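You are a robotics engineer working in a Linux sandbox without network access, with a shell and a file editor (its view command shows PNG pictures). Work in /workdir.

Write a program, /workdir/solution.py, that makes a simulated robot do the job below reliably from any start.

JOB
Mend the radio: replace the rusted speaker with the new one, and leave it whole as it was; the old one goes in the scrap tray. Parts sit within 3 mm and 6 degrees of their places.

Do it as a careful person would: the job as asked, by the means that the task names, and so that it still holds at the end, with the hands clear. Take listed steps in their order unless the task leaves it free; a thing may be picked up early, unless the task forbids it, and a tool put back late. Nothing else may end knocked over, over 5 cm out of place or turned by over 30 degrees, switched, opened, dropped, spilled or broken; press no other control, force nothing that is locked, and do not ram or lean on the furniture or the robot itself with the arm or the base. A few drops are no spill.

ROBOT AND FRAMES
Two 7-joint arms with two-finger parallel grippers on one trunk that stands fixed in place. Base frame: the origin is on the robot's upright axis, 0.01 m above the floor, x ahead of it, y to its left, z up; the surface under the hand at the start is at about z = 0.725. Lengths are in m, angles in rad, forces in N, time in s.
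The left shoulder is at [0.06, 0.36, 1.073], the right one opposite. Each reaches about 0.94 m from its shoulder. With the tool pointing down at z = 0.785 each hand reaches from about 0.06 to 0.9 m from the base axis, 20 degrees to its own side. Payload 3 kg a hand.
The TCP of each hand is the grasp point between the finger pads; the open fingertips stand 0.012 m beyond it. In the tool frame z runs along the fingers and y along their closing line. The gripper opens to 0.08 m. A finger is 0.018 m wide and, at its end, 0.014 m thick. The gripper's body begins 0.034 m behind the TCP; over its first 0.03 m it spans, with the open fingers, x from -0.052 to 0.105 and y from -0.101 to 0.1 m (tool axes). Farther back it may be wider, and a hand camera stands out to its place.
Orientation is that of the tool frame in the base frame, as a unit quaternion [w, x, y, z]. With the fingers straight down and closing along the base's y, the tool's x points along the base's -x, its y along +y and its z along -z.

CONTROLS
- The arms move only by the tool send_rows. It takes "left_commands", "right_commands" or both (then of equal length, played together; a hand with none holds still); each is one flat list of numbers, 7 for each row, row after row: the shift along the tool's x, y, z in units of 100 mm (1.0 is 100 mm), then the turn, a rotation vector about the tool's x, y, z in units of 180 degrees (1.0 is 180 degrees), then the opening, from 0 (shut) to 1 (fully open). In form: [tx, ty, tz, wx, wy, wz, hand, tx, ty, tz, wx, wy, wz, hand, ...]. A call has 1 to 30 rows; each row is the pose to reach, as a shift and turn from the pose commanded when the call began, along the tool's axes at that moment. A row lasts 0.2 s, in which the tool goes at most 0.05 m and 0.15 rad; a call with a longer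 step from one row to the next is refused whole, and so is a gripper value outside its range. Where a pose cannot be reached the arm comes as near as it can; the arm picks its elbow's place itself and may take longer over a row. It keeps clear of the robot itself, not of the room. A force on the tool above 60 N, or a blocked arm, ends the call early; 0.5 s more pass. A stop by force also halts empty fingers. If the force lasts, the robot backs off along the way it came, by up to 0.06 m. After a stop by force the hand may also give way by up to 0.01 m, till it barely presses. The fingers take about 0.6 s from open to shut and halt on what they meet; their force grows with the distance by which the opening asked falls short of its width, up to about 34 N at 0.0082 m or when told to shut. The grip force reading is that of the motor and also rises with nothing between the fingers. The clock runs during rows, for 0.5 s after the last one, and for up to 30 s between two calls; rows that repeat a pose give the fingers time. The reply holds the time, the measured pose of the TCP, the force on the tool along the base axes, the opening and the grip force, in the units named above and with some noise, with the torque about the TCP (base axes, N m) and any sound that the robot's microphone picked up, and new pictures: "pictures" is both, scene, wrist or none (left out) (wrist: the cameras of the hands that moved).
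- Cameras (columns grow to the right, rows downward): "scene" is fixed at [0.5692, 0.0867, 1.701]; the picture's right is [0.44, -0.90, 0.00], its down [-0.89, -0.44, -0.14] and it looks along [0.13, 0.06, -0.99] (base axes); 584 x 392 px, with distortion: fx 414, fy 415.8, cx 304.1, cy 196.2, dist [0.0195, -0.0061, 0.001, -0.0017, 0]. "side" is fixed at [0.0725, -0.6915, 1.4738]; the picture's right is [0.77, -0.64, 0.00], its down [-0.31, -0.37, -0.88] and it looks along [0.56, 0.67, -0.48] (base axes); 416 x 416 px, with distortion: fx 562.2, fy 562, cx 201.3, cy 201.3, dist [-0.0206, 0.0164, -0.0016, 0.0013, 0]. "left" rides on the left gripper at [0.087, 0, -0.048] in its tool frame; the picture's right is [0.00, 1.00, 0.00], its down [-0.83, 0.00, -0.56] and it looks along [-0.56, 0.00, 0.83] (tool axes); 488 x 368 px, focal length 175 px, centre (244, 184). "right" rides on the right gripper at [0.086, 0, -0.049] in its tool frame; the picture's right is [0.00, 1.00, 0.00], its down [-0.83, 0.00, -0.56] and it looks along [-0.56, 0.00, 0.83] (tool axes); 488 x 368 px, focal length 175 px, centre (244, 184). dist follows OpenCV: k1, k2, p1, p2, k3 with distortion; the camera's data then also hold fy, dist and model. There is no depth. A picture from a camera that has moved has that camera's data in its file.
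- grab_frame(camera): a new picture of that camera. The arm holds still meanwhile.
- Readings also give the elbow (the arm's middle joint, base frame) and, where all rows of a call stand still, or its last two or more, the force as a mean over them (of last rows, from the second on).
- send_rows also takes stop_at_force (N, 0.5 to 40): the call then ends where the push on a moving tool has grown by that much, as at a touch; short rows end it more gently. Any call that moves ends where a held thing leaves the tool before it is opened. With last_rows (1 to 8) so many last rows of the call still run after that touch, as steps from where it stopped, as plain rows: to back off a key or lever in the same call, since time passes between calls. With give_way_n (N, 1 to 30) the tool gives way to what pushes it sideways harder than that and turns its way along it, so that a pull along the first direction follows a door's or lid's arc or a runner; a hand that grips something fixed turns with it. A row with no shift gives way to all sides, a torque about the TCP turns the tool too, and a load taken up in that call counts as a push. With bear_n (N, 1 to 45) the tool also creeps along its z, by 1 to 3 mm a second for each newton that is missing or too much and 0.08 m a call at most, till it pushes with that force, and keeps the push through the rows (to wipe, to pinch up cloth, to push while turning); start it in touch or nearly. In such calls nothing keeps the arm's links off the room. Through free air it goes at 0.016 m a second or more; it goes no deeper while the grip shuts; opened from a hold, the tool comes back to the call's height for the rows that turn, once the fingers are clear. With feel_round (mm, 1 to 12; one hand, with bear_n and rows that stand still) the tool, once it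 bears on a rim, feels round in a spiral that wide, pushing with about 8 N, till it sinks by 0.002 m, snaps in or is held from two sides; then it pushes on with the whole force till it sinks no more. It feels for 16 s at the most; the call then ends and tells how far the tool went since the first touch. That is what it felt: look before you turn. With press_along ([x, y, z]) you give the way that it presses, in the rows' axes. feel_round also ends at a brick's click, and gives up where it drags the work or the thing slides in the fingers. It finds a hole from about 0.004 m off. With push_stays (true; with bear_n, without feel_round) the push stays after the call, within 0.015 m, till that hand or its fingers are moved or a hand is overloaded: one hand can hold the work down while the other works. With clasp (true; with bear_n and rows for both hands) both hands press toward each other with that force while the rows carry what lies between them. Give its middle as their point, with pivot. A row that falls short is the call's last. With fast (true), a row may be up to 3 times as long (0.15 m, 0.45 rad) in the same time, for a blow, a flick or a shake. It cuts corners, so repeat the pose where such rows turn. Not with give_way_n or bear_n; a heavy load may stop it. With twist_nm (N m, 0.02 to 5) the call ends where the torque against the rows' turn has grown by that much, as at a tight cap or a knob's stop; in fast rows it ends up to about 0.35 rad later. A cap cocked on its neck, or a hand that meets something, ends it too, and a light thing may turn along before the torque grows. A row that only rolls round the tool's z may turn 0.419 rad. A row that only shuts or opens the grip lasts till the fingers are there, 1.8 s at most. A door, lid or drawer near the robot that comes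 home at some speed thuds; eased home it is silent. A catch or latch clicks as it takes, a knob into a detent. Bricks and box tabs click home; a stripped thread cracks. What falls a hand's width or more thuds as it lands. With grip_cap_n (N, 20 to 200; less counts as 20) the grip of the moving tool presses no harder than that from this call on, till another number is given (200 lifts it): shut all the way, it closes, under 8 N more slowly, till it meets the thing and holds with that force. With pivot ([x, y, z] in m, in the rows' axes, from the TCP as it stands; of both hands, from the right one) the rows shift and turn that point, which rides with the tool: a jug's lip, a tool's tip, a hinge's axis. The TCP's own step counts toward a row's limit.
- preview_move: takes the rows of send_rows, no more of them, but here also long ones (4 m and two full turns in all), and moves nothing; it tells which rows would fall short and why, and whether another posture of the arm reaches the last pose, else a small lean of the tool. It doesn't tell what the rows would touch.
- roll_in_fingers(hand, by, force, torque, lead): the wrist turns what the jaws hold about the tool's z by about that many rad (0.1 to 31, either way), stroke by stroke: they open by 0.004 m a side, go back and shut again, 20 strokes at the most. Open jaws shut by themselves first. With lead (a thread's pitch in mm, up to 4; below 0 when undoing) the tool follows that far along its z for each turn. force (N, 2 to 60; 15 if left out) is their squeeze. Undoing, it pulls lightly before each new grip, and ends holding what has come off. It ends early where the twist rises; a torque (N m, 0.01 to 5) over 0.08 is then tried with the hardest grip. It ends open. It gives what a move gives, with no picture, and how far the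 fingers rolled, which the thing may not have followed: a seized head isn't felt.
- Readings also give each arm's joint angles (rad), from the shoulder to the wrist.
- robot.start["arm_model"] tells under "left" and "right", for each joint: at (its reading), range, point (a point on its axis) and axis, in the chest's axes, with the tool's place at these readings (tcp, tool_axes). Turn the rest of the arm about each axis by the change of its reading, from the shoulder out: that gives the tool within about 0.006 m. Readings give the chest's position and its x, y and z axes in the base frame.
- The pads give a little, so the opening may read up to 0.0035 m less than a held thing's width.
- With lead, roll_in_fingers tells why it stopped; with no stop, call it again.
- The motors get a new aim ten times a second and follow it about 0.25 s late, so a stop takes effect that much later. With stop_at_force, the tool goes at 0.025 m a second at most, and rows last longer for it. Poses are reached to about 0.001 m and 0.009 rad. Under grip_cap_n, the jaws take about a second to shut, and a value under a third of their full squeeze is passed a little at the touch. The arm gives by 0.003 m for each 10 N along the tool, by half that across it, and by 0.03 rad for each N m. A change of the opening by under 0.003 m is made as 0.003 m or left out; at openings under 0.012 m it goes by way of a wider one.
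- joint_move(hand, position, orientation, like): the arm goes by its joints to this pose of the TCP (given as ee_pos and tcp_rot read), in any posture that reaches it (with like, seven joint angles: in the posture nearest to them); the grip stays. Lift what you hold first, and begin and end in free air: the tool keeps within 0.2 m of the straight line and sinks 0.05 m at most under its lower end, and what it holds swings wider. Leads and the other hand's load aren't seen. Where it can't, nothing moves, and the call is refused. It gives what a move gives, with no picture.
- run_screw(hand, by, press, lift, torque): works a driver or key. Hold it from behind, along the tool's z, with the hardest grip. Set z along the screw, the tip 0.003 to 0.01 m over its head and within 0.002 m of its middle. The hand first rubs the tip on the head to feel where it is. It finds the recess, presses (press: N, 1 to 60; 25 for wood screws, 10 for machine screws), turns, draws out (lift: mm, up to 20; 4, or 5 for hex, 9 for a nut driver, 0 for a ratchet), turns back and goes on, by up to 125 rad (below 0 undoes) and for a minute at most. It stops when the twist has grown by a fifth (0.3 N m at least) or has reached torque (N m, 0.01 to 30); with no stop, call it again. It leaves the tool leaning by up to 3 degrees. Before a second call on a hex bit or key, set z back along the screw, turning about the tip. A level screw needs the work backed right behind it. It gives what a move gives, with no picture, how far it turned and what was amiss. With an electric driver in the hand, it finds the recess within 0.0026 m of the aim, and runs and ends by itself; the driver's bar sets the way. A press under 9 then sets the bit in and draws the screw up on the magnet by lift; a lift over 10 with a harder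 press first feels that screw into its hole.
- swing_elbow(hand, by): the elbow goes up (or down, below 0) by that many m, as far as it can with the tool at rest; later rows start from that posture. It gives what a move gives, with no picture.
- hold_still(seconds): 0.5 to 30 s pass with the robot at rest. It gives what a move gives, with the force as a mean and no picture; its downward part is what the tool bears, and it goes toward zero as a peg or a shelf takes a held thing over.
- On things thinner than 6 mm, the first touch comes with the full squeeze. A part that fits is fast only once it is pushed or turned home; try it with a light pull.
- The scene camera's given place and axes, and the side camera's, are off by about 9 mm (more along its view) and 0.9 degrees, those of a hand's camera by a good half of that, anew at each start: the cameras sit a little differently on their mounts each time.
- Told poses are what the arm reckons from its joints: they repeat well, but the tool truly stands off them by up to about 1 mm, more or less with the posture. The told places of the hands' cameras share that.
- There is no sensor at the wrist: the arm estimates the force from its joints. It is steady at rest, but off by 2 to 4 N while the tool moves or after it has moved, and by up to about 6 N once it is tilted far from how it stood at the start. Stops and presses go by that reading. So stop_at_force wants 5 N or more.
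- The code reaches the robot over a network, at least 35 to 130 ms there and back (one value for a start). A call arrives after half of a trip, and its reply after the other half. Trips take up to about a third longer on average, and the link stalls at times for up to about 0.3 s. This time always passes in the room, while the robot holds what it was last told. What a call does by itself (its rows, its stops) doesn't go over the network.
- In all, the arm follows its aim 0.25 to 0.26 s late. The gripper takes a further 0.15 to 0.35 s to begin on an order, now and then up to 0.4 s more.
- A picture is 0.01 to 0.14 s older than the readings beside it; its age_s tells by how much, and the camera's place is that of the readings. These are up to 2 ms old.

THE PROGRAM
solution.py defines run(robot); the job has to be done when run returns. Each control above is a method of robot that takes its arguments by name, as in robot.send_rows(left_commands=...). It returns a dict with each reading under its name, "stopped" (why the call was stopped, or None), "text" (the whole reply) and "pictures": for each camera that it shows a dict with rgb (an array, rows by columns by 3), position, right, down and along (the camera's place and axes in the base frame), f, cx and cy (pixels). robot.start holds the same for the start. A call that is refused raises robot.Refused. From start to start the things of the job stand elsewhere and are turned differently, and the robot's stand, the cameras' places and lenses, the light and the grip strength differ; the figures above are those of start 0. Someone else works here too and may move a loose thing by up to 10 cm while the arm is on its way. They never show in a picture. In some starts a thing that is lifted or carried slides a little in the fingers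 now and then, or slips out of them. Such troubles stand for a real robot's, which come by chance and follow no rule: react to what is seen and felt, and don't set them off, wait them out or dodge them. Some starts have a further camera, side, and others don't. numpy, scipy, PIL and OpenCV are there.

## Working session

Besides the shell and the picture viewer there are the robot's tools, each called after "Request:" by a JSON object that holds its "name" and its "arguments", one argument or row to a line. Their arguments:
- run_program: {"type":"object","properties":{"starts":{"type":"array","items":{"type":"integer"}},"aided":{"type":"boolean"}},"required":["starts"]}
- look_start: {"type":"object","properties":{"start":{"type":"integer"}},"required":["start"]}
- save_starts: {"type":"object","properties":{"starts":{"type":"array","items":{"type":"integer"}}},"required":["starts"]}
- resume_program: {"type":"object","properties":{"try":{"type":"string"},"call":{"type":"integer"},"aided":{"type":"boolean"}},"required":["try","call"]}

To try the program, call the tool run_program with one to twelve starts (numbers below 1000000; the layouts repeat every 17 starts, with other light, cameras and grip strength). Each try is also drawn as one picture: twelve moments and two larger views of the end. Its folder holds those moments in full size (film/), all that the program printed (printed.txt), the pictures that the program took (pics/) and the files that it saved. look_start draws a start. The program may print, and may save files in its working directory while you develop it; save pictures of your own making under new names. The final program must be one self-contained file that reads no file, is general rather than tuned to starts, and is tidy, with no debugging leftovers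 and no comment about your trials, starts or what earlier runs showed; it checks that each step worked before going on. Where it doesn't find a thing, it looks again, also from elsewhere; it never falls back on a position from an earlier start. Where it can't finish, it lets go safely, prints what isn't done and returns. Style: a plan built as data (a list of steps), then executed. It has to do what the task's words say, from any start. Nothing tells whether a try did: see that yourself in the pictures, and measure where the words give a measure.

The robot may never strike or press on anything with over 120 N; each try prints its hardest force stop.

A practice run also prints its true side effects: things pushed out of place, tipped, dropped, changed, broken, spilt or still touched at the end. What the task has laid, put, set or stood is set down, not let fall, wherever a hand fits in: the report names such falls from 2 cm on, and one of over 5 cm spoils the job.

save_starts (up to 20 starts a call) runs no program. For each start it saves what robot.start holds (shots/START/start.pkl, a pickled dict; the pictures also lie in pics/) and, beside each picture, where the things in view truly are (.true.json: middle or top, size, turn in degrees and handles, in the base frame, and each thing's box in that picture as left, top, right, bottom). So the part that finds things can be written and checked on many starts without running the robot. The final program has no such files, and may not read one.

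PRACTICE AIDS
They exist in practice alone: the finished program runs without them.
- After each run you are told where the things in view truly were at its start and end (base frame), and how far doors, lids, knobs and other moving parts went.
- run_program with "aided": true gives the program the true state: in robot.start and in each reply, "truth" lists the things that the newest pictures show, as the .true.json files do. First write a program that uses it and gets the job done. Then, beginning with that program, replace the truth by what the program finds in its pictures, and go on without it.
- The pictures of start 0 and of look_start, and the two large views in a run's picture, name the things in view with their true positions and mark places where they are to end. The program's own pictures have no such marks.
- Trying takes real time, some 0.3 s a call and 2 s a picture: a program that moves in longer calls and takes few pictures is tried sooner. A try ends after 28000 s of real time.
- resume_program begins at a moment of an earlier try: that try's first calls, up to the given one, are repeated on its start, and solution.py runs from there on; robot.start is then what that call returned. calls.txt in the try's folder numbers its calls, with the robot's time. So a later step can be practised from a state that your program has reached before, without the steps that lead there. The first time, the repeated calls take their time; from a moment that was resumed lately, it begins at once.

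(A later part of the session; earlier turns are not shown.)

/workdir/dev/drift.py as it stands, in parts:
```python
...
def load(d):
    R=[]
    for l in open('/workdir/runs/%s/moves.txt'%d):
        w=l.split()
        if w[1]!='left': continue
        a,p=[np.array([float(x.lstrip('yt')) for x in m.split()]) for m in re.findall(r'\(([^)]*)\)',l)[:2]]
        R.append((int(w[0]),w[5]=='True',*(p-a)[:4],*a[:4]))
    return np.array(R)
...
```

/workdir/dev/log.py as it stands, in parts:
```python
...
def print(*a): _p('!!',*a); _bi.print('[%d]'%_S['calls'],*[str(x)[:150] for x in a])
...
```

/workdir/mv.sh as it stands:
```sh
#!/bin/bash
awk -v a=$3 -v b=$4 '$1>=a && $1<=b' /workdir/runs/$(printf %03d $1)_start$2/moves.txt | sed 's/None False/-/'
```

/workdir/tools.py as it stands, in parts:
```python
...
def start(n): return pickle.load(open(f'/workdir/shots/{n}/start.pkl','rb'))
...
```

```bash
cd /workdir && awk '$1>=174 && $1<=257' runs/054_start227/log.txt | sed 's/single \[[^]]*\] //; s/used \[[^]]*\] //; s/aim \[[^]]*\] //; s/  */ /g' | cut -c1-190; ./mv.sh 54 227 218 258 | cut -c1-170; tail -5 runs/054_start227/moves.txt; grep -n "" runs/054_start227/calls.txt | sed -n '255,258p' | cut -c1-300
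```

```text
 174 track v33 can True (724.0 96.0 730.1 y-0.8 t0.0) joint [-0.05 0.63 0.25] e0.26 c0.83 e0.74 c0.80 TRUE d[-0. 0. 0.4] yaw+0.2 tilt 0
 174 == STEP take out board t=304 real 241 cpu 15 rss 355 312
 176 track v34 radio True (653.3 135.5 730.1 y-1.5 t0.0) joint [ 0.06 -0.05 0.02] e0.07 c0.36 e0.76 c0.78 TRUE d[0.4 1. 0.1] yaw-0.5 tilt 0
 176 track v34 board True (652.1 134.8 746.8 y-1.6 t0.0) joint [-1.2 -0.77 -0.18] e0.77 c0.71 e0.76 c0.81 TRUE d[ 0.1 -0.2 0.1] yaw+0.4 tilt 0
 178 settle left 0 [ 0.17 -0.14 -0.45 -0. -0.11 0.04] spare 166
 179 still v35 radio True e0.77 c0.67 TRUE d[0.4 1. 0.1] yaw-0.5 tilt 0
 181 grasp board left (0, 3, 28.2, 0, 0) dw -1.3 off [ 0.27 -0.15 0.32]
 183 text: ['stopped in row 9 (left hand): the held thing left the tool; the commanded pose is now the measured one']
 183 !! take out board: the load slipped in the left hand
 190 track v37 radio True (650.4 134.3 730.1 y-2.7 t0.0) joint [-2.88 -1.33 -1.23] e0.69 c0.91 e0.70 c0.90 TRUE d[ 0.6 -0.3 0.1] yaw-0.7 tilt 0
 190 lie v38 board True c0.64 e0.88 g0.41 tilt 180 at [68. 83. 5.] alt c0.14 t0 TRUE d[-0. 0.5 0.3] yaw-0.0 tilt 180
 190 found board (722.0 213.5 740.5 y-158.0 t0.0) TRUE d[-0. 0.5 0.3] yaw-0.0 tilt 180
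 190 rests board False False
 190 rests board False False
 190 !! DRAG board
 200 track v40 radio True (649.4 135.2 730.1 y-2.5 t0.0) joint [-1.05 0.85 0.24] e0.13 c0.42 e0.71 c0.87 TRUE d[-0.6 0.6 0.1] yaw-0.5 tilt 0
 200 lie v41 board True c0.68 e0.86 g0.41 tilt 180 at [73. 89. 5.] alt c0.12 t0 TRUE d[-0.2 -0.3 -0.1] yaw+0.2 tilt 180
 200 found board (725.8 220.7 740.1 y-161.8 t0.0) TRUE d[-0.2 -0.3 -0.1] yaw+0.2 tilt 180
 200 rests board False False
 200 rests board False False
 200 !! DRAG board
 210 track v43 radio True (649.9 135.0 730.1 y-2.3 t0.0) joint [ 0.48 -0.12 0.15] e0.13 c0.53 e0.73 c0.86 TRUE d[-0.3 0.5 0.1] yaw-0.3 tilt 0
 210 lie v44 board True c0.71 e0.87 g0.41 tilt 180 at [ 70. 107. 5.] alt c0.14 t0 TRUE d[-0.4 -0.2 -0. ] yaw-0.4 tilt 180
 210 found board (724.6 238.8 740.2 y-166.4 t0.0) TRUE d[-0.4 -0.2 -0. ] yaw-0.4 tilt 180
 210 rests board False False
 210 rests board False False
 210 !! DRAG board
 220 track v46 radio True (650.1 134.5 730.1 y-2.7 t0.0) joint [ 0.26 -0.53 -0.38] e0.70 c0.93 e0.70 c0.92 TRUE d[ 0.3 -0.1 0.1] yaw-0.7 tilt 0
 220 lie v47 board True c0.67 e0.88 g0.38 tilt 180 at [ 69. 125. 5.] alt c0.39 t147 TRUE d[ 0.4 -0. -0. ] yaw-0.5 tilt 180
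 220 found board (725.4 256.0 740.2 y-168.5 t0.0) TRUE d[ 0.4 -0. -0. ] yaw-0.5 tilt 180
 220 rests board False False
 220 rests board False False
 221 PINCH left board cost 73 (710.8 327.4 751.3 y-78.5 t12.0) w44.1 o53.1 d5.9
 222 settle left 0 [ 0.21 0.22 0.05 0.31 0.18 -0.14] spare 152
 224 pinched w42.4 [0.01 0.14 6.2 ]
 225 !! HANDOVER board
 227 !! UNWIND left [-0.871, 0.286, 0.682] [-0.871, 0.286, 0.682]
 228 settle left 0 [ 0.17 -0. -0.68 0.14 -0.04 -0.16] spare 304
 229 PINCH right board cost 5 (650.1 111.9 920.1 y90.0 t90.0) w21.9 o35.9 d7.9
 235 settle right 5 [ 0.16 -0.2 0.35 0. -0.32 -0. ] spare 135
 237 pinched w20.8 [-0.66 0.9 8.25]
 242 text: ['heard: thud', 'stopped in row 16 (right hand): the held thing left the tool; the commanded pose is now the measured one']
 242 !! take out board: the load slipped in the right hand
 249 lie v50 board True c0.46 e0.87 g0.25 tilt 11 at [ 1. -556. 9.] alt c0.27 t169 TRUE d[-0.4 -0.7 -1.5] yaw+0.2 tilt 12
 249 found board (626.5 -421.0 734.3 y159.2 t11.1) TRUE d[-0.4 -0.7 -1.5] yaw+0.2 tilt 12
 249 rests board False False
 249 rests board False False
 251 PINCH right board cost 11 (609.3 -414.5 753.6 y-20.8 t12.0) w28.1 o42.1 d7.7
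 252 settle right 0 [-0.63 -0.02 -0.09 0.03 0.12 0.2 ] spare 275
 254 pinched w26.8 [0.19 0.55 7.41]
 256 text: ['right hand out of reach, approached as far as the arm can: row 29 (row 29: joint 7 at its end (1 is at the shoulder); short by 0.004 m and 0.035 rad)']
 256 !! take out board: the right hand fell short of its aim
 257 text: ['right hand out of reach, approached as far as the arm can: row 2 (row 2: joint 7 at its end (1 is at the shoulder); short by 0.013 m and 0.087 rad)']
 257 !! take out board: the right hand fell short of its aim
219 left travel 11 - aim (722.9 236.3 852.3 y55.1 t6.0) pose (722.9 236.4 852.4 y55.2 t6.0) F 1 0 -0.7 w 80.0 j 0.0 0.7 0.2
221 left travel 20 - aim (708.7 338.6 804.8 y-78.5 t12.1) pose (709.1 338.5 804.1 y-78.5 t12.2) F -1 2 -0.1 w 52.8 j -0.6 0.8 0.7
222 left close_on 11 8 False aim (710.6 328.0 754.2 y-78.5 t12.1) pose (710.5 327.8 754.3 y-78.5 t12.2) F -2 -0 0.2 w 52.8 j -0.6 0.9 0.6
223 left advance 3 7 False aim (711.1 326.3 745.4 y-78.5 t12.1) pose (711.2 326.5 745.0 y-78.5 t12.2) F -1 0 0.4 w 52.8 j -0.5 0.9 0.6
224 left open_to 2 - aim (711.1 326.2 745.3 y-78.5 t12.1) pose (711.2 326.2 745.2 y-78.5 t12.1) F -1 0 1.0 w 42.4 j -0.5 0.9 0.6
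225 left rise 12 - aim (711.1 326.1 800.2 y-78.5 t12.1) pose (711.1 325.8 800.3 y-78.5 t12.1) F -0 0 -0.7 w 42.4 j -0.6 0.8 0.7
226 left stand_by 7 - aim (620.2 479.7 950.0 y-45.0 t0.0) pose (620.6 479.0 949.6 y-45.0 t0.1) F -1 0 -1.4 w 42.4 j -0.9 0.3 0.7
228 left hand_over 17 - aim (578.6 139.2 920.1 y-156.5 t89.8) pose (578.8 138.8 920.1 y-110.6 t89.9) F -2 2 1.6 w 42.4 j -1.0 0.9 1.1
229 right hand_over 16 - aim (650.3 76.7 920.3 y90.0 t90.0) pose (650.6 76.2 920.8 y171.5 t90.0) F 3 0 -2.0 w 35.8 j -0.2 1.0 0.8
230 right close_on 7 8 False aim (650.3 108.7 920.3 y90.0 t90.0) pose (650.8 108.1 920.6 y90.0 t90.0) F 1 -1 -2.8 w 35.8 j -0.2 1.1 0.8
231 right settle 1 - aim (650.3 108.6 920.3 y90.0 t90.0) pose (650.7 107.9 920.6 y171.5 t90.0) F 1 -1 -2.9 w 35.8 j -0.2 1.1 0.8
232 right settle 1 - aim (650.3 108.6 920.3 y90.0 t90.0) pose (650.7 107.9 920.6 y171.5 t90.0) F 1 -1 -2.8 w 35.8 j -0.2 1.1 0.8
233 right settle 1 - aim (649.9 108.9 920.3 y90.0 t90.0) pose (649.5 108.8 920.7 y171.5 t90.0) F 2 -1 -3.3 w 35.8 j -0.2 1.1 0.8
234 right settle 1 - aim (650.0 108.9 920.3 y90.0 t90.0) pose (649.6 108.7 920.7 y171.5 t90.0) F 2 -1 -3.4 w 35.8 j -0.2 1.1 0.8
235 right settle 1 - aim (650.2 108.8 920.2 y90.0 t90.0) pose (650.3 108.6 920.3 y-146.3 t90.0) F 1 -1 -2.6 w 35.8 j -0.2 1.1 0.8
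236 right advance 4 7 False aim (650.1 119.8 920.1 y90.1 t90.0) pose (649.8 119.9 920.0 y85.4 t90.0) F 2 1 -1.9 w 35.8 j -0.1 1.1 0.8
237 right open_to 2 - aim (650.3 119.9 920.4 y-134.9 t90.0) pose (650.8 120.2 921.0 y-134.8 t89.9) F 2 1 0.0 w 20.8 j -0.1 1.1 0.8
238 left open_to 2 - aim (578.5 139.3 920.3 y-176.8 t89.9) pose (578.4 139.3 920.7 y96.0 t90.0) F -2 2 2.5 w 58.4 j -1.0 0.9 1.1
239 left advance 10 - aim (549.2 276.2 920.0 y148.3 t89.9) pose (548.8 276.1 920.1 y69.4 t89.9) F -2 1 2.8 w 58.4 j -1.2 0.7 1.0
240 right stand_by 15 - aim (619.9 -480.1 950.1 y45.0 t0.0) pose (619.7 -480.4 950.0 y45.0 t0.1) F 1 -1 -0.7 w 20.4 j -0.4 0.2 0.2
241 left stand_by 14 - aim (620.0 480.2 950.1 y-45.0 t0.0) pose (620.1 480.6 950.0 y-45.0 t0.2) F -1 0 -0.6 w 58.4 j -0.8 0.3 0.6
243 right stand_by 4 - aim (620.1 -479.9 950.2 y45.0 t0.0) pose (620.3 -479.8 950.3 y44.9 t0.1) F -0 1 0.6 w 0.0 j -0.4 0.2 0.2
244 left travel 20 - aim (545.2 -271.1 849.5 y-55.0 t6.0) pose (545.6 -270.8 850.0 y-55.0 t6.0) F 0 1 -0.4 w 80.0 j 0.6 1.1 0.6
246 left travel 10 - aim (525.3 -273.3 849.5 y-0.0 t6.0) pose (525.5 -273.5 849.9 y-0.0 t6.1) F 1 2 -0.7 w 80.0 j 0.7 1.1 0.4
248 left travel 10 - aim (512.5 -260.3 849.4 y55.0 t6.0) pose (512.6 -260.3 849.6 y55.1 t6.0) F -1 1 -0.1 w 80.0 j 0.8 1.0 0.2
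250 left stand_by 18 - aim (620.1 480.2 950.4 y-45.1 t0.0) pose (620.2 480.5 951.1 y-45.2 t0.2) F 0 -2 -1.0 w 80.0 j -0.5 0.2 0.3
251 right travel 12 - aim (598.6 -410.7 807.6 y-20.8 t12.0) pose (598.6 -411.1 808.1 y-20.6 t12.0) F 1 -1 -1.3 w 42.0 j 0.0 0.4 -0.1
252 right close_on 11 8 False aim (608.6 -414.3 756.5 y-20.8 t12.0) pose (608.2 -414.1 756.3 y-20.6 t12.1) F 0 -1 0.9 w 42.0 j 0.0 0.6 -0.1
253 right advance 4 7 False aim (610.7 -415.0 746.0 y-20.7 t12.0) pose (610.9 -414.8 746.1 y-20.6 t12.0) F -0 -1 2.8 w 42.0 j 0.0 0.6 -0.1
254 right open_to 2 - aim (610.8 -414.8 746.1 y-20.8 t12.0) pose (610.8 -414.5 746.3 y-20.8 t12.0) F -0 0 1.9 w 26.8 j 0.0 0.6 -0.1
255 right rise 4 - aim (610.7 -414.7 759.3 y-20.8 t12.0) pose (610.4 -414.5 759.0 y-20.8 t12.0) F -0 -0 -0.3 w 26.8 j 0.0 0.6 -0.1
255 right rise 4 None False aim (610.7 -414.7 759.3 y-20.8 t12.0) pose (610.4 -414.5 759.0 y-20.8 t12.0) F -0 -0 -0.3 w 26.8 j 0.0 0.6 -0.1
265 right open_to 2 None False aim (732.9 -8.4 776.0 y-114.7 t1.7) pose (732.9 -8.4 776.0 y-114.7 t1.7) F -0 -2 -0.8 w 26.8 j 1.1 1.6 -1.4
266 right rise 10 7 True aim (732.9 -8.4 760.9 y-114.7 t1.7) pose (732.9 -7.8 760.9 y-114.7 t1.9) F -1 -1 0.3 w 26.8 j 1.1 1.7 -1.5
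267 right open_to 2 None False aim (732.9 -8.1 760.9 y-114.7 t1.8) pose (732.8 -7.4 760.9 y-114.7 t1.9) F -1 -2 0.6 w 34.8 j 1.1 1.7 -1.4
268 right stand_by 23 None False aim (619.5 -479.8 950.4 y45.0 t0.1) pose (618.2 -479.3 951.2 y45.0 t0.3) F 0 -1 0.0 w 34.8 j 1.1 1.0 -1.5
255:255 515.4 s send_rows
256:256 523.1 s send_rows
257:257 525.1 s send_rows
258:258 527.0 s send_rows
```

```bash
cd /workdir && cat src/a_geom.py | head -110; cat src/e_spinch.py
```

```text
import itertools
import re
from collections import Counter, namedtuple
from contextlib import suppress
from functools import lru_cache, reduce

import cv2
import numpy as np
from numpy.linalg import inv, norm
from scipy.spatial.transform import Rotation


# ---------------------------------------------------------------- geometry

def motion(steps):
    """Poses for shifts and rotation vectors, given as [..., 6]."""
    steps = np.asarray(steps, float)
    poses = np.zeros(steps.shape[:-1] + (4, 4))
    turns = Rotation.from_rotvec(steps[..., 3:].reshape(-1, 3), degrees=True)
    poses[..., :3, :3] = turns.as_matrix().reshape(steps.shape[:-1] + (3, 3))
    poses[..., :3, 3] = steps[..., :3]
    poses[..., 3, 3] = 1
    return poses


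def steps_of(pose):
    turn = Rotation.from_matrix(pose[:3, :3]).as_rotvec(degrees=True)
    return np.concatenate([pose[:3, 3], turn])


def at(x=0, y=0, z=0, yaw=0):
    return motion([x, y, z, 0, 0, yaw])


def raised(pose, height):
    return at(z=height) @ pose


def between(first, last, share):
    return first @ motion(share * steps_of(inv(first) @ last))


def level(pose, z):
    return at(*pose[:2, 3], z, yaw_of(pose))


def apart(first, last):
    """The distance and the angle between two poses."""
    steps = steps_of(inv(first) @ last)
    return norm(steps[:3]), norm(steps[3:])


def yaw_of(pose):
    return np.degrees(np.arctan2(-pose[0, 1], pose[1, 1]))


def tilt_of(pose):
    return np.degrees(np.arccos(np.clip(pose[2, 2], -1, 1)))


def wrap(angle, period=360):
    return (angle + period / 2) % period - period / 2


def carry(pose, points):
    return points @ np.swapaxes(pose[..., :3, :3], -1, -2) + pose[..., None, :3, 3]


def unit(vectors):
    return vectors / (norm(vectors, axis=-1, keepdims=True) + 1e-9)


def swing(first, last):
    """The shortest turn that takes one direction to another."""
    angle = np.degrees(np.arccos(np.clip(np.dot(first, last), -1, 1)))
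    return motion([0, 0, 0, *angle * unit(np.cross(first, last))])


def pointing_down(yaw=0, lean=0):
    """The tool's orientation; with a lean the wrist tips over toward the camera's side."""
    return at(yaw=yaw) @ motion([0, 0, 0, 0, 180 - lean, 0])


# ---------------------------------------------------------------- shapes

Solid = namedtuple('Solid', 'low high colour bevel round')
MIRRORING = ('silver', 'rust')  # of a thin metal plate, only the upper face stands out


def box(x, y, z, colour, bevel=0.0):
    """A block; an extent is a (from, to) pair or a half width."""
    spans = np.array([(-e, e) if np.isscalar(e) else e for e in (x, y, z)], float)
    return Solid(spans[:, 0], spans[:, 1], colour, bevel, False)


def drum(radius, z, colour, bevel=0.0):
    return box(radius, radius, z, colour, bevel)._replace(round=True)


def corners_of(block):
    return np.array(list(itertools.product(*zip(block.low, block.high))))


def edges_of(solid, spacing=2.5):
    """Points along a solid's edges, each with the normals of the two faces that meet there."""
    ends = {-1: solid.low, 1: solid.high}
    axes = np.eye(3)
    if solid.round:
        radius = solid.high[0]
        for angle in np.linspace(0, 2 * np.pi, int(9 * radius / spacing), endpoint=False):

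# ---------------------------------------------------------------- gripping a thing that lies any way up

Pinch = namedtuple('Pinch', 'cost tool width opening depth')
FROM_BELOW = 110  # a tool that is turned further than this from a thing's top holds it upside down


def free_travel(tools, points, things, margin=0):
    """How far each tool can go along its z before one of these points on it meets a thing."""
    starts, travel = carry(tools @ at(z=-200), points), np.full(len(tools), 400.0)
    for thing in things:
        back = inv(thing.frame)
        origins, rays = carry(back, starts).T, (back[:3, :3] @ tools[:, :3, 2].T)[:, None]
        for solid in thing.shape.solids:
            if solid.colour != 'any':
                grown = solid._replace(low=solid.low - margin, high=solid.high + margin)
                travel = np.minimum(travel, enter(grown, origins, rays)[0].min(0))
    return travel - 200


def opposite_faces(thing):
    """For each pair of faces: their normal, their distance and points midway between them."""
    for solid in thing.shape.solids:
        half = (solid.high - solid.low) / 2
        if solid.colour == 'any' or half.min() < 0.5:
            continue
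        sides = [(spin, 0) for spin in range(0, 180, 15)] if solid.round else [(0, 0), (0, 1)]
        for spin, axis in [*sides, (0, 2)]:
            frame = thing.frame @ at(*solid.low + half, spin)
            extents = half * ((0, 0, 1) if solid.round and axis == 0 else np.arange(3) != axis)
            points = np.array(list(itertools.product(*(np.linspace(-e, e, int(e + 1.9)) for e in extents))))
            if solid.round:
                points = points[norm(points[:, :2], axis=1) <= half[0]]
            yield unit(frame[:3, axis]), 2 * thing.scale * half[axis], carry(frame, points)


def approaches(normal, points):
    """Tool poses from above that close along a normal, with the fingertips level with the first points."""
    tools = []
    for closing, lean in itertools.product((normal, -normal), (0, 12, -12, 24, -24, 35, -36, -50)):
        turn = pointing_down(np.degrees(np.arctan2(-closing[0], closing[1])), lean)
        turn = swing(turn[:3, 1], closing) @ turn
        x, y, z = carry(inv(turn), points).T
        for along in np.linspace(x.min() - 3, x.max() + 3, 3 + 2 * int(np.ptp(x) / 16)):
            tools.append(turn @ at(along, y[0], z[np.abs(x - along) < 6].min() - fingertip_depth(0)))
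    return np.array(tools)


def pinches(thing, obstacles, floor):
    """The ways to take a thing between two fingers among obstacles, best first."""
    found = []
    for normal, width, points in opposite_faces(thing):
        if width > 68 or abs(normal[2]) > 0.75:
            continue
        tools = approaches(normal, points)
        local = inv(thing.pose) @ tools
        slant, turned = (np.degrees(np.arccos(np.clip(-poses[:, 2, 2], -1, 1))) for poses in (tools, local))
        cost = 0.15 * slant + 0.3 * np.abs((inv(local) @ thing.middle)[:, 0, 3])
        cost += np.where(turned < FROM_BELOW, 0.3 * np.maximum(turned - 25, 0), 30 + 0.2 * (180 - turned))
        cost += 6 * (np.ptp(points @ thing.pose[:3, 2]) < 5) + 10 * np.abs(local[:, 2, 1])
        for play in (14, 9, 5):
            hand = np.concatenate([hand_points(width + play), hand_points(width + 2)])
            to_floor = (carry(tools, hand)[..., 2].min(1) - floor - 1 - slant / 15) / -tools[:, 2, 2]
            depth = reduce(np.minimum, (free_travel(tools, hand, obstacles, 1.2), to_floor,
                                        free_travel(tools, hand, [thing]) - 0.7, 9))
            total = cost + 3 * np.maximum(7.5 - depth, 0) + 70 / play
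            found += [Pinch(total[k], tools[k], width, width + play, depth[k]) for k in np.flatnonzero(depth > 4)]
    return sorted(found, key=lambda pinch: pinch.cost)
```

```bash
cd /workdir && python3 -c "
import pickle,glob
f=sorted(glob.glob('shots/*/start.pkl'))[0]
s=pickle.load(open(f,'rb'))
for k in ('left','right'):
    m=s['arm_model'][k]
    print(k, m if not isinstance(m,dict) else m.keys())
    for j in m['joints']: print(j)
"; sed -n '1,107p' src/b_shapes.py
```

```text
left dict_keys(['at', 'range', 'point', 'axis', 'slides', 'tcp', 'tool_axes'])
# The radio's frame: x across it, y toward the antenna, z up from under the middle of its cavity.
# These are its proportions; its size is measured.
HOUSING = Shape(
    box(30.5, 70.5, (0.5, 3), 'black'),
    box((-31.6, -30), (-71.4, 73), (0, 38.4), 'black', 1.2),
    box((30, 31.6), (-71.4, 73), (0, 38.4), 'black', 1.2),
    box(31.6, (-71.4, -70), (0, 38.4), 'black', 1.2),
    box(31.7, (69.7, 91.3), (0, 51.8), 'black', 3),
    box(5.8, (76.7, 84.6), (51.8, 59), 'black', 0.6),
    box((12.5, 24.7), (103, 178), (20.6, 32.8), 'black', 6),
    box((-27, -13), (84, 111), (19.7, 33.7), 'black', 7),
    box((-8.5, 4), (85, 110), (20.5, 33), 'black', 6),
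    box((-34.4, -31), (-0.1, 30), (24.6, 34.3), 'orange', 0.7),
    box(19.9, (18.3, 56), (6.4, 8.4), 'silver'),
    box((-31.7, -31.6), (-56.8, -15.5), (23.7, 33.2), 'silver'))
FITTINGS = Shape(  # inside the housing; they hardly show, but fingers would meet them
    box(22, (-53.3, -9.3), (3, 8), 'black'),
    *[box(30, y, (3, 17), 'black') for y in ((-70, -63.5), (63.5, 70))],
    *[box(x, y, (3, 31.8), 'black') for x in ((-30, -23.6), (23.6, 30)) for y in ((-70, -62), (62, 70))])
CLIP = Shape(
    box(13.05, (-55.7, 35.5), (0, 2.8), 'orange', 0.5),
    box(13.1, (35.5, 55.7), (0, 11.8), 'orange', 1),
    box(6.6, (40.8, 50.2), (-0.05, 0.05), 'any'))
BATTERY = Shape(
    box(29.1, 44, (0, 17.3), 'grey', 3.1),
    box(3.8, (-33.5, -8.5), (17.2, 17.35), 'silver'))
CHASSIS = Shape(
    box(29.15, 68.8, (0, 3), 'silver', 0.4),
    box(14, (20.2, 57.2), (1, 20), 'silver', 1.5))
CAN = Shape(
    box(13.8, 16.9, (9, 10.8), 'brass'),
    *[box(x, 16.9, (0, 9.1), 'brass') for x in ((-13.8, -11.3), (11.3, 13.8))],
    *[box(13.8, y, (0, 9.1), 'brass') for y in ((-16.9, -14.4), (14.4, 16.9))],
    box(11.35, 14.45, (-0.05, 0.05), 'any'))
BOARD = Shape(
    box(28.4, 61, (0, 2), 'green'),
    box(22.4, 68.2, (0, 2), 'green'),
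    box(11.15, 14.3, (1, 10.7), 'black', 0.8),
    box((-12.3, -2.5), (-45.3, -35.7), (1.9, 2.05), 'black'),
    box((6.3, 14.5), (-46.3, -38.7), (1.9, 2.05), 'black'),
    box((-1.7, 12.7), (39.3, 53.2), (1.9, 2.05), 'black'))
RING = Shape(
    drum(20.4, (0, 1.8), 'silver', 0.3),
    drum(15.05, (1.8, 9.6), 'silver', 0.3),
    drum(11.7, (-0.05, 9.65), 'any'))
COLLAR = Shape(drum(15.05, (9.5, 9.6), 'silver', 0.3))  # the ring's upper edge
NEW_SPEAKER, OLD_SPEAKER = (Shape(drum(20.3, (0, 4), colour), drum(11, (4, 12.5), colour))
                            for colour in ('silver', 'rust'))
HOLDER = Shape(
    box(45.1, 107.3, (-8, 0), 'blue', 1),
    box((-44.5, -32.9), 50.4, (0, 13.9), 'blue', 1),
    box((32.9, 44.5), 50.4, (0, 13.9), 'blue', 1),
    box(25.3, (-84.5, -72.4), (0, 6.1), 'blue', 1),
    box(25.3, (92.4, 104.8), (0, 6.1), 'blue', 1),
    box(12.5, 130, (-7.9, -5), 'any'))

# One finger in the tool's frame, y counted from its pad: what it hides, and its sharp edges.
FINGER = Shape(
    box(10, (-1, 15.5), (-8, 10), 'hand'),
    box(10, (7, 22), (-15, -5), 'hand'),
    box(10, (10, 28), (-23, -14), 'hand'),
    box(12, (6, 32), (-40, -22), 'hand'))
PALM = Shape(box(18, 100, (-70, -35), 'hand'))
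FINGER_EDGES = [
    ((9, 9.1, -5), (9, 9.1, 7.5)), ((9, 14, -5), (9, 14, 7.5)), ((9, 1, 9), (9, 13, 9)),
    ((-9, 1, -5.9), (-9, 7, -5.9)), ((-7, 8.4, -5.9), (7, 8.4, -5.9)),
    ((9, 16.4, -8), (9, 25.1, -21)), ((-9, 8.6, -8), (-9, 15.35, -21))]
FINGER_WHITE = [(11.5, -3), (11.5, 0), (11.5, 3), (11.5, 6), (15, -10), (18, -14), (20, -17)]
CAMERA_PLACE, CAMERA_ELEVATION = np.array([87, 0, -48]), 56

TABLE_HEIGHT = 733  # a first guess
FARTHEST = 950  # no hand gets at what lies farther ahead
TRAY_FLOOR, TRAY_RIM, HOLDER_FLOOR = 4, 22, 8
LEDGE_DISTANCE = 32.2  # from the speaker's middle
LOOKOUTS = np.array([(740, 600), (750, 420), (750, 240), (740, 60), (700, -120)])


def tray_shape(a, b):
    walls = [(a, (b - 4, b)), (a, (-b, 4 - b)), ((a - 4, a), b), ((-a, 4 - a), b)]
    return Shape(box(a, b, (0, TRAY_FLOOR), 'red'), *[box(x, y, (0, TRAY_RIM), 'red') for x, y in walls])


# y: where along the thing; floor: the height on it that the fingertips stay above; yaw: the tool's.
Grip = namedtuple('Grip', 'y floor width yaw lean', defaults=(0,))
# A snap fit is pulled by one hand's grip while the other's fingers, so far apart, hold the radio down.
Snap = namedtuple('Snap', 'puller pull down')
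# home: y and z in the radio; entry: how far above that its guides begin;
# grips: the first is the one to fit it with; base: the loose part under it; hugs: it fits round that.
Part = namedtuple('Part', 'shape home entry grips snap base hugs', defaults=(None, None, False))

RADIO_GRIP = Grip(42, 23, 64, -90)
PARTS = {
    'clip': Part(CLIP, (35.3, 52), 7, [Grip(45.6, 3, 20.2, 0), Grip(45.6, 2, 26.2, -90)],
                 Snap('left', Grip(46, 1, 26.2, -90, 40), Grip(50, 38.4, 57, 90, 26))),
    'battery': Part(BATTERY, (-24.6, 34.7), 17, [Grip(0, 5, 58, -90)],
                    Snap('right', Grip(34, 4.7, 58, 90, 41), Grip(35, 51.8, 0, -90, 40))),
    'chassis': Part(CHASSIS, (0, 31.8), 7, [Grip(33, 7.2, 28, -90), Grip(38.7, 5, 37, 0)],
                    Snap('left', Grip(49, 7, 28, -90, 36), Grip(16.5, 38.4, 57, 90, 36)), base='can'),
    'can': Part(CAN, (0, 19), 9, [Grip(0, 2.5, 33.8, 0), Grip(0, 1, 27.6, -90)], base='board', hugs=True),
    'board': Part(BOARD, (0, 17), 22, [Grip(0, 3, 28.2, 0), Grip(0, 3, 22.3, -90)], base='ring'),
    'ring': Part(RING, (-31.3, 7), 9, [Grip(0, 1.8, 30, 0)], base='new speaker', hugs=True),
    'old speaker': Part(OLD_SPEAKER, (-31.3, 3), 5, [Grip(0, 4, 21.7, 0)]),
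    'new speaker': Part(NEW_SPEAKER, (-31.3, 3), 5, [Grip(0, 4, 21.7, 0)]),
}
SNAP_FITS = ['chassis', 'battery', 'clip']  # from the inside out

Traceback (most recent call last):
  File "<string>", line 8, in <module>
    for j in m['joints']: print(j)
             ~^^^^^^^^^^
KeyError: 'joints'
```

```bash
cd /workdir && python3 -c "
import pickle,glob,numpy as np
np.set_printoptions(precision=3,suppress=True)
f=sorted(glob.glob('shots/*/start.pkl'))[0]
s=pickle.load(open(f,'rb'))
for k in ('left','right'):
    m=s['arm_model'][k]
    print(k); print(np.c_[m['at'],m['range'],m['point'],m['axis']])
"; grep -l "out of reach" runs/0[345]*/log.txt | head -30; grep -h "out of reach" runs/0[345]*/log.txt | sed 's/.*(row [0-9]*: //; s/; short.*//' | sort | uniq -c
```

```text
left
[[-0.042 -2.862  2.862  0.06   0.36   0.     0.     0.    -1.   ]
 [-0.086 -1.728  1.728  0.06   0.36   0.    -0.042  0.999  0.   ]
 [-0.01  -2.862  2.862  0.033  0.359  0.315  0.086  0.004 -0.996]
 [ 2.217  0.105  3.037  0.115  0.363  0.322 -0.051  0.999 -0.001]
 [-0.001 -2.862  2.862  0.484  0.382  0.188 -0.846 -0.043  0.532]
 [ 1.011 -0.576  3.124  0.484  0.382  0.188 -0.051  0.999  0.   ]
 [-0.052 -3.648  2.077  0.572  0.386  0.081  0.001 -0.     1.   ]]
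right
[[ 0.16  -2.862  2.862  0.06  -0.36   0.     0.     0.     1.   ]
 [ 0.186 -1.728  1.728  0.06  -0.36   0.    -0.159  0.987  0.   ]
 [ 0.083 -2.862  2.862  0.118 -0.351  0.31   0.183  0.029  0.983]
 [ 1.785  0.105  3.037  0.197 -0.331  0.295 -0.239  0.971  0.015]
 [-0.014 -2.862  2.862  0.571 -0.238  0.222  0.893  0.226 -0.39 ]
 [ 1.169 -0.576  3.124  0.571 -0.238  0.222 -0.245  0.97   0.002]
 [ 0.249 -3.648  2.077  0.656 -0.216  0.115  0.001  0.002 -1.   ]]
runs/030_start120/log.txt
runs/030_start121/log.txt
runs/030_start128/log.txt
runs/030_start134/log.txt
runs/031_start113/log.txt
runs/040_start117/log.txt
runs/054_start227/log.txt
     10 joint 1, 2 at its end (1 is at the shoulder)
      9 joint 7 at its end (1 is at the shoulder)
     17 the arm is stretched
```

```bash
cd /workdir && a=$(grep -n "STEP put in battery" runs/054_start233/log.txt | cut -d: -f1); sed -n "$a,+62p" runs/054_start233/log.txt | sed 's/single \[[^]]*\] //; s/aim \[[^]]*\] //; s/  */ /g; s/ t0.0)/)/g; s/ tilt 0$//' | grep -v settle | cut -c1-200
```

```text
 337 == STEP put in battery t=592 real 447 cpu 26 rss 403 347
 339 track v68 battery True (645.0 -60.2 735.5 y-2.2) joint [-0.09 -0.23 0.18] e0.47 c0.87 e0.47 c0.88 TRUE d[-0. 3.8 0.6] yaw-0.2
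 342 still v69 battery True e0.66 c0.83 TRUE d[-0. 3.8 0.6] yaw-0.2
 344 grasp battery left (0, 5, 58, -90, 0) dw -1.3 off [-0.13 -0.33 0.23]
 347 held v70 battery wide [-4.08 0.1 -0.14] SLID used [-4.08 0.09 0.1 0.02 -0.14 0.11] e0.51 c0.83 e0.81 c0.87 TRUE d[-0. -0.9 0.7] yaw+0.5
 347 track v70 radio True (663.2 110.6 735.5 y-2.2) joint [ 0.72 -0.93 0.36] e0.21 c0.37 e0.75 c0.62 TRUE d[-0.1 -0.2 0.6] yaw-0.2
 349 let_go battery (660.2 -40.3 735.5 y-1.9) held at [-0.02 0.01 -0.12 0.02 0.02 -0.12] push 0.9
 353 track v71 battery True (660.0 -46.8 735.5 y-2.2) joint [ 0.12 -6.52 -0.29] e0.18 c0.57 e0.65 c0.92 TRUE d[ 0. -6.8 0.6] yaw-0.2
 355 track v72 battery True (660.1 -46.9 735.5 y-2.2) joint [ 0.04 -0.09 0.06] e0.46 c0.85 e0.46 c0.85 TRUE d[ 0.1 -6.9 0.6] yaw-0.2
 358 still v73 battery True e0.55 c0.91 TRUE d[ 0.1 -6.9 0.6] yaw-0.2
 360 grasp battery left (0, 5, 58, -90, 0) dw -1.3 off [ 0.17 -0.13 0.13]
 363 held v74 battery wide [ 6.54 -0.06 -0.23] SLID used [ 6.54 0.06 -0.06 0.02 -0.23 -0.37] e0.44 c0.71 e0.73 c0.74 TRUE d[-0.1 -0.9 0.9] yaw+0.4
 363 track v74 radio True (663.2 110.6 735.5 y-2.2) joint [ 0.02 0.01 -0.04] e0.73 c0.45 e0.73 c0.45 TRUE d[-0.1 -0.2 0.6] yaw-0.2
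 365 let_go battery (660.0 -41.2 735.5 y-1.9) held at [ 0.06 -0.02 0.22 -0.07 -0.15 -0.12] push 0.5
 369 track v75 battery True (660.0 -45.3 735.5 y-2.1) joint [ 0.16 -4.11 -0.13] e0.36 c0.89 e0.67 c0.91 TRUE d[ 0. -5.3 0.6] yaw-0.1
 371 track v76 battery True (659.9 -45.2 735.5 y-2.1) joint [-0.16 0.09 0. ] e0.59 c0.88 e0.59 c0.88 TRUE d[-0.1 -5.2 0.6] yaw-0.1
 374 still v77 battery True e0.40 c0.85 TRUE d[-0.1 -5.2 0.6] yaw-0.1
 376 grasp battery left (0, 5, 58, -90, 0) dw -1.3 off [-0.12 0.1 0.03]
 379 held v78 battery wide [4.48 0.57 1. ] SLID used [ 4.48 0.14 0.57 -0.05 1. -0.06] e0.43 c0.72 e0.67 c0.77 TRUE d[ 0.4 -0.6 -0.1] yaw+0.1
 379 track v78 radio True (663.2 110.6 735.5 y-2.2) joint [-0.01 0.03 0.01] e0.78 c0.50 e0.77 c0.50 TRUE d[-0.1 -0.2 0.6] yaw-0.2
 381 let_go battery (660.3 -40.2 735.5 y-1.9) held at [-0. 0.17 -0.39 0.52 -0.05 0.22] push 0.6
 385 track v79 battery True (659.5 -44.7 735.5 y-2.5) joint [-0.58 -4.55 -0.52] e0.10 c0.63 e0.65 c0.91 TRUE d[ 0.5 -5.7 0.6] yaw-0.5
 387 track v80 battery True (659.5 -44.7 735.5 y-2.5) joint [-0.07 0.03 -0.01] e0.43 c0.87 e0.42 c0.87 TRUE d[ 0.5 -5.7 0.6] yaw-0.5
 390 still v81 battery True e0.40 c0.87 TRUE d[ 0.5 -5.7 0.6] yaw-0.5
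 392 grasp battery left (0, 5, 58, -90, 0) dw -1.3 off [-0.07 -0.12 -0.07]
 395 held v82 battery wide [ 6.31 -0.31 -0.56] SLID used [ 6.31 0.06 -0.31 0.02 -0.56 -0.31] e0.46 c0.72 e0.67 c0.77 TRUE d[ 0.5 0.8 -0.1] yaw+0.1
 395 track v82 radio True (663.2 110.6 735.5 y-2.2) joint [-0. 0.03 0.02] e0.78 c0.50 e0.76 c0.50 TRUE d[-0.1 -0.1 0.6] yaw-0.2
 397 let_go battery (660.3 -40.8 735.5 y-1.9) held at [-0.01 -0.07 0.24 -0.24 0.03 -0.01] push 0.9
 401 track v83 battery True (660.5 -45.8 735.5 y-1.9) joint [ 0.33 -5.02 0. ] e0.09 c0.63 e0.65 c0.90 TRUE d[ 0.5 -5.8 0.6] yaw+0.1
 403 track v84 battery True (660.4 -45.7 735.5 y-2.0) joint [-0.09 0.07 -0.08] e0.51 c0.87 e0.50 c0.87 TRUE d[ 0.4 -5.7 0.6] yaw-0.0
 406 still v85 battery True e0.41 c0.85 TRUE d[ 0.4 -5.7 0.6] yaw-0.0
 408 grasp battery left (0, 5, 58, -90, 0) dw -1.3 off [-0.31 0.09 -0.07]
 411 held v86 battery wide [ 4.63 -0.08 -0.12] SLID used [ 4.63 0.09 -0.08 0.03 -0.12 -0.16] e0.47 c0.76 e0.77 c0.83 TRUE d[ 0.5 -0.2 -0.1] yaw+0.1
 411 track v86 radio True (663.2 110.6 735.5 y-2.2) joint [-0.02 -0.07 -0.03] e0.73 c0.56 e0.73 c0.55 TRUE d[-0.1 -0.2 0.6] yaw-0.2
 413 let_go battery (660.3 -39.7 735.5 y-1.9) held at [ 0.09 -0.01 0.38 -0.04 -0.3 -0. ] push -0.3
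 417 track v87 battery True (660.3 -44.8 735.5 y-2.0) joint [ 0.18 -5.11 -0.04] e0.50 c0.91 e0.67 c0.94 TRUE d[ 0.3 -5.8 0.6] yaw+0.0
 419 track v88 battery True (660.2 -44.7 735.5 y-2.0) joint [-0.03 0.06 -0. ] e0.51 c0.89 e0.51 c0.89 TRUE d[ 0.2 -5.7 0.6] yaw+0.0
 422 still v89 battery True e0.41 c0.88 TRUE d[ 0.2 -5.7 0.6] yaw+0.0
 424 grasp battery left (0, 5, 58, -90, 0) dw -1.3 off [-0.05 -0.07 -0.37]
 427 held v90 battery wide [ 4.77 0.08 -0.14] SLID used [ 4.77 0.07 0.08 0.03 -0.14 -0.23] e0.45 c0.71 e0.76 c0.76 TRUE d[ 0.2 -0.5 0.7] yaw+0.1
 427 track v90 radio True (663.1 110.6 735.5 y-2.2) joint [-0.02 0.04 0.02] e0.76 c0.49 e0.75 c0.49 TRUE d[-0.1 -0.2 0.6] yaw-0.2
 427 !! put in battery: the battery does not go in
 429 let_go battery (660.6 -39.7 735.5 y-1.9) held at [ 0.04 -0.04 0.12 -0.14 -0.13 0.07] push -1.3
 433 track v91 battery True (660.3 -44.5 735.5 y-2.0) joint [-0.07 -4.81 -0.02] e0.05 c0.67 e0.69 c0.91 TRUE d[ 0.3 -5.5 0.6] yaw+0.0
 435 track v92 battery True (660.5 -44.4 735.5 y-1.9) joint [0.15 0.05 0.06] e0.42 c0.87 e0.42 c0.87 TRUE d[ 0.5 -5.4 0.6] yaw+0.1
 438 still v93 battery True e0.54 c0.89 TRUE d[ 0.5 -5.4 0.6] yaw+0.1
 440 grasp battery left (0, 5, 58, -90, 0) dw -1.3 off [-0.14 0.08 -0.47]
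 443 held v94 battery wide [ 4.97 0.02 -0.09] SLID used [ 4.97 0.11 0.02 -0.03 -0.09 0.13] e0.46 c0.72 e0.77 c0.78 TRUE d[ 0.4 -0.3 0. ] yaw-0.4
 443 track v94 radio True (663.1 110.6 735.5 y-2.2) joint [-0.02 -0.03 0. ] e0.76 c0.53 e0.76 c0.54 TRUE d[-0.2 -0.2 0.6] yaw-0.2
 445 let_go battery (660.6 -39.9 735.5 y-1.9) held at [ 0.06 -0.05 -0.02 -0.16 -0.19 0.03] push 3.5
 449 track v95 battery True (660.1 -44.7 735.5 y-1.9) joint [-0.28 -4.84 0.02] e0.12 c0.59 e0.67 c0.91 TRUE d[ 0.1 -5.7 0.6] yaw+0.1
 451 track v96 battery True (660.5 -38.0 735.5 y-1.9) joint [ 0.18 6.74 -0. ] e0.42 c0.86 e0.64 c0.90 TRUE d[0.5 1. 0.6] yaw+0.1
 454 still v97 battery True e0.68 c0.82 TRUE d[0.5 1. 0.6] yaw+0.1
 456 grasp battery left (0, 5, 58, -90, 0) dw -1.3 off [ 0.42 -0.19 0.23]
 459 held v98 battery wide [-1.95 0.11 0.05] used [-0.38 0.1 -0.09 0. -0.16 0.15] e0.69 c0.77 e0.77 c0.78 TRUE d[0.1 0.7 1.1] yaw-0.4
```

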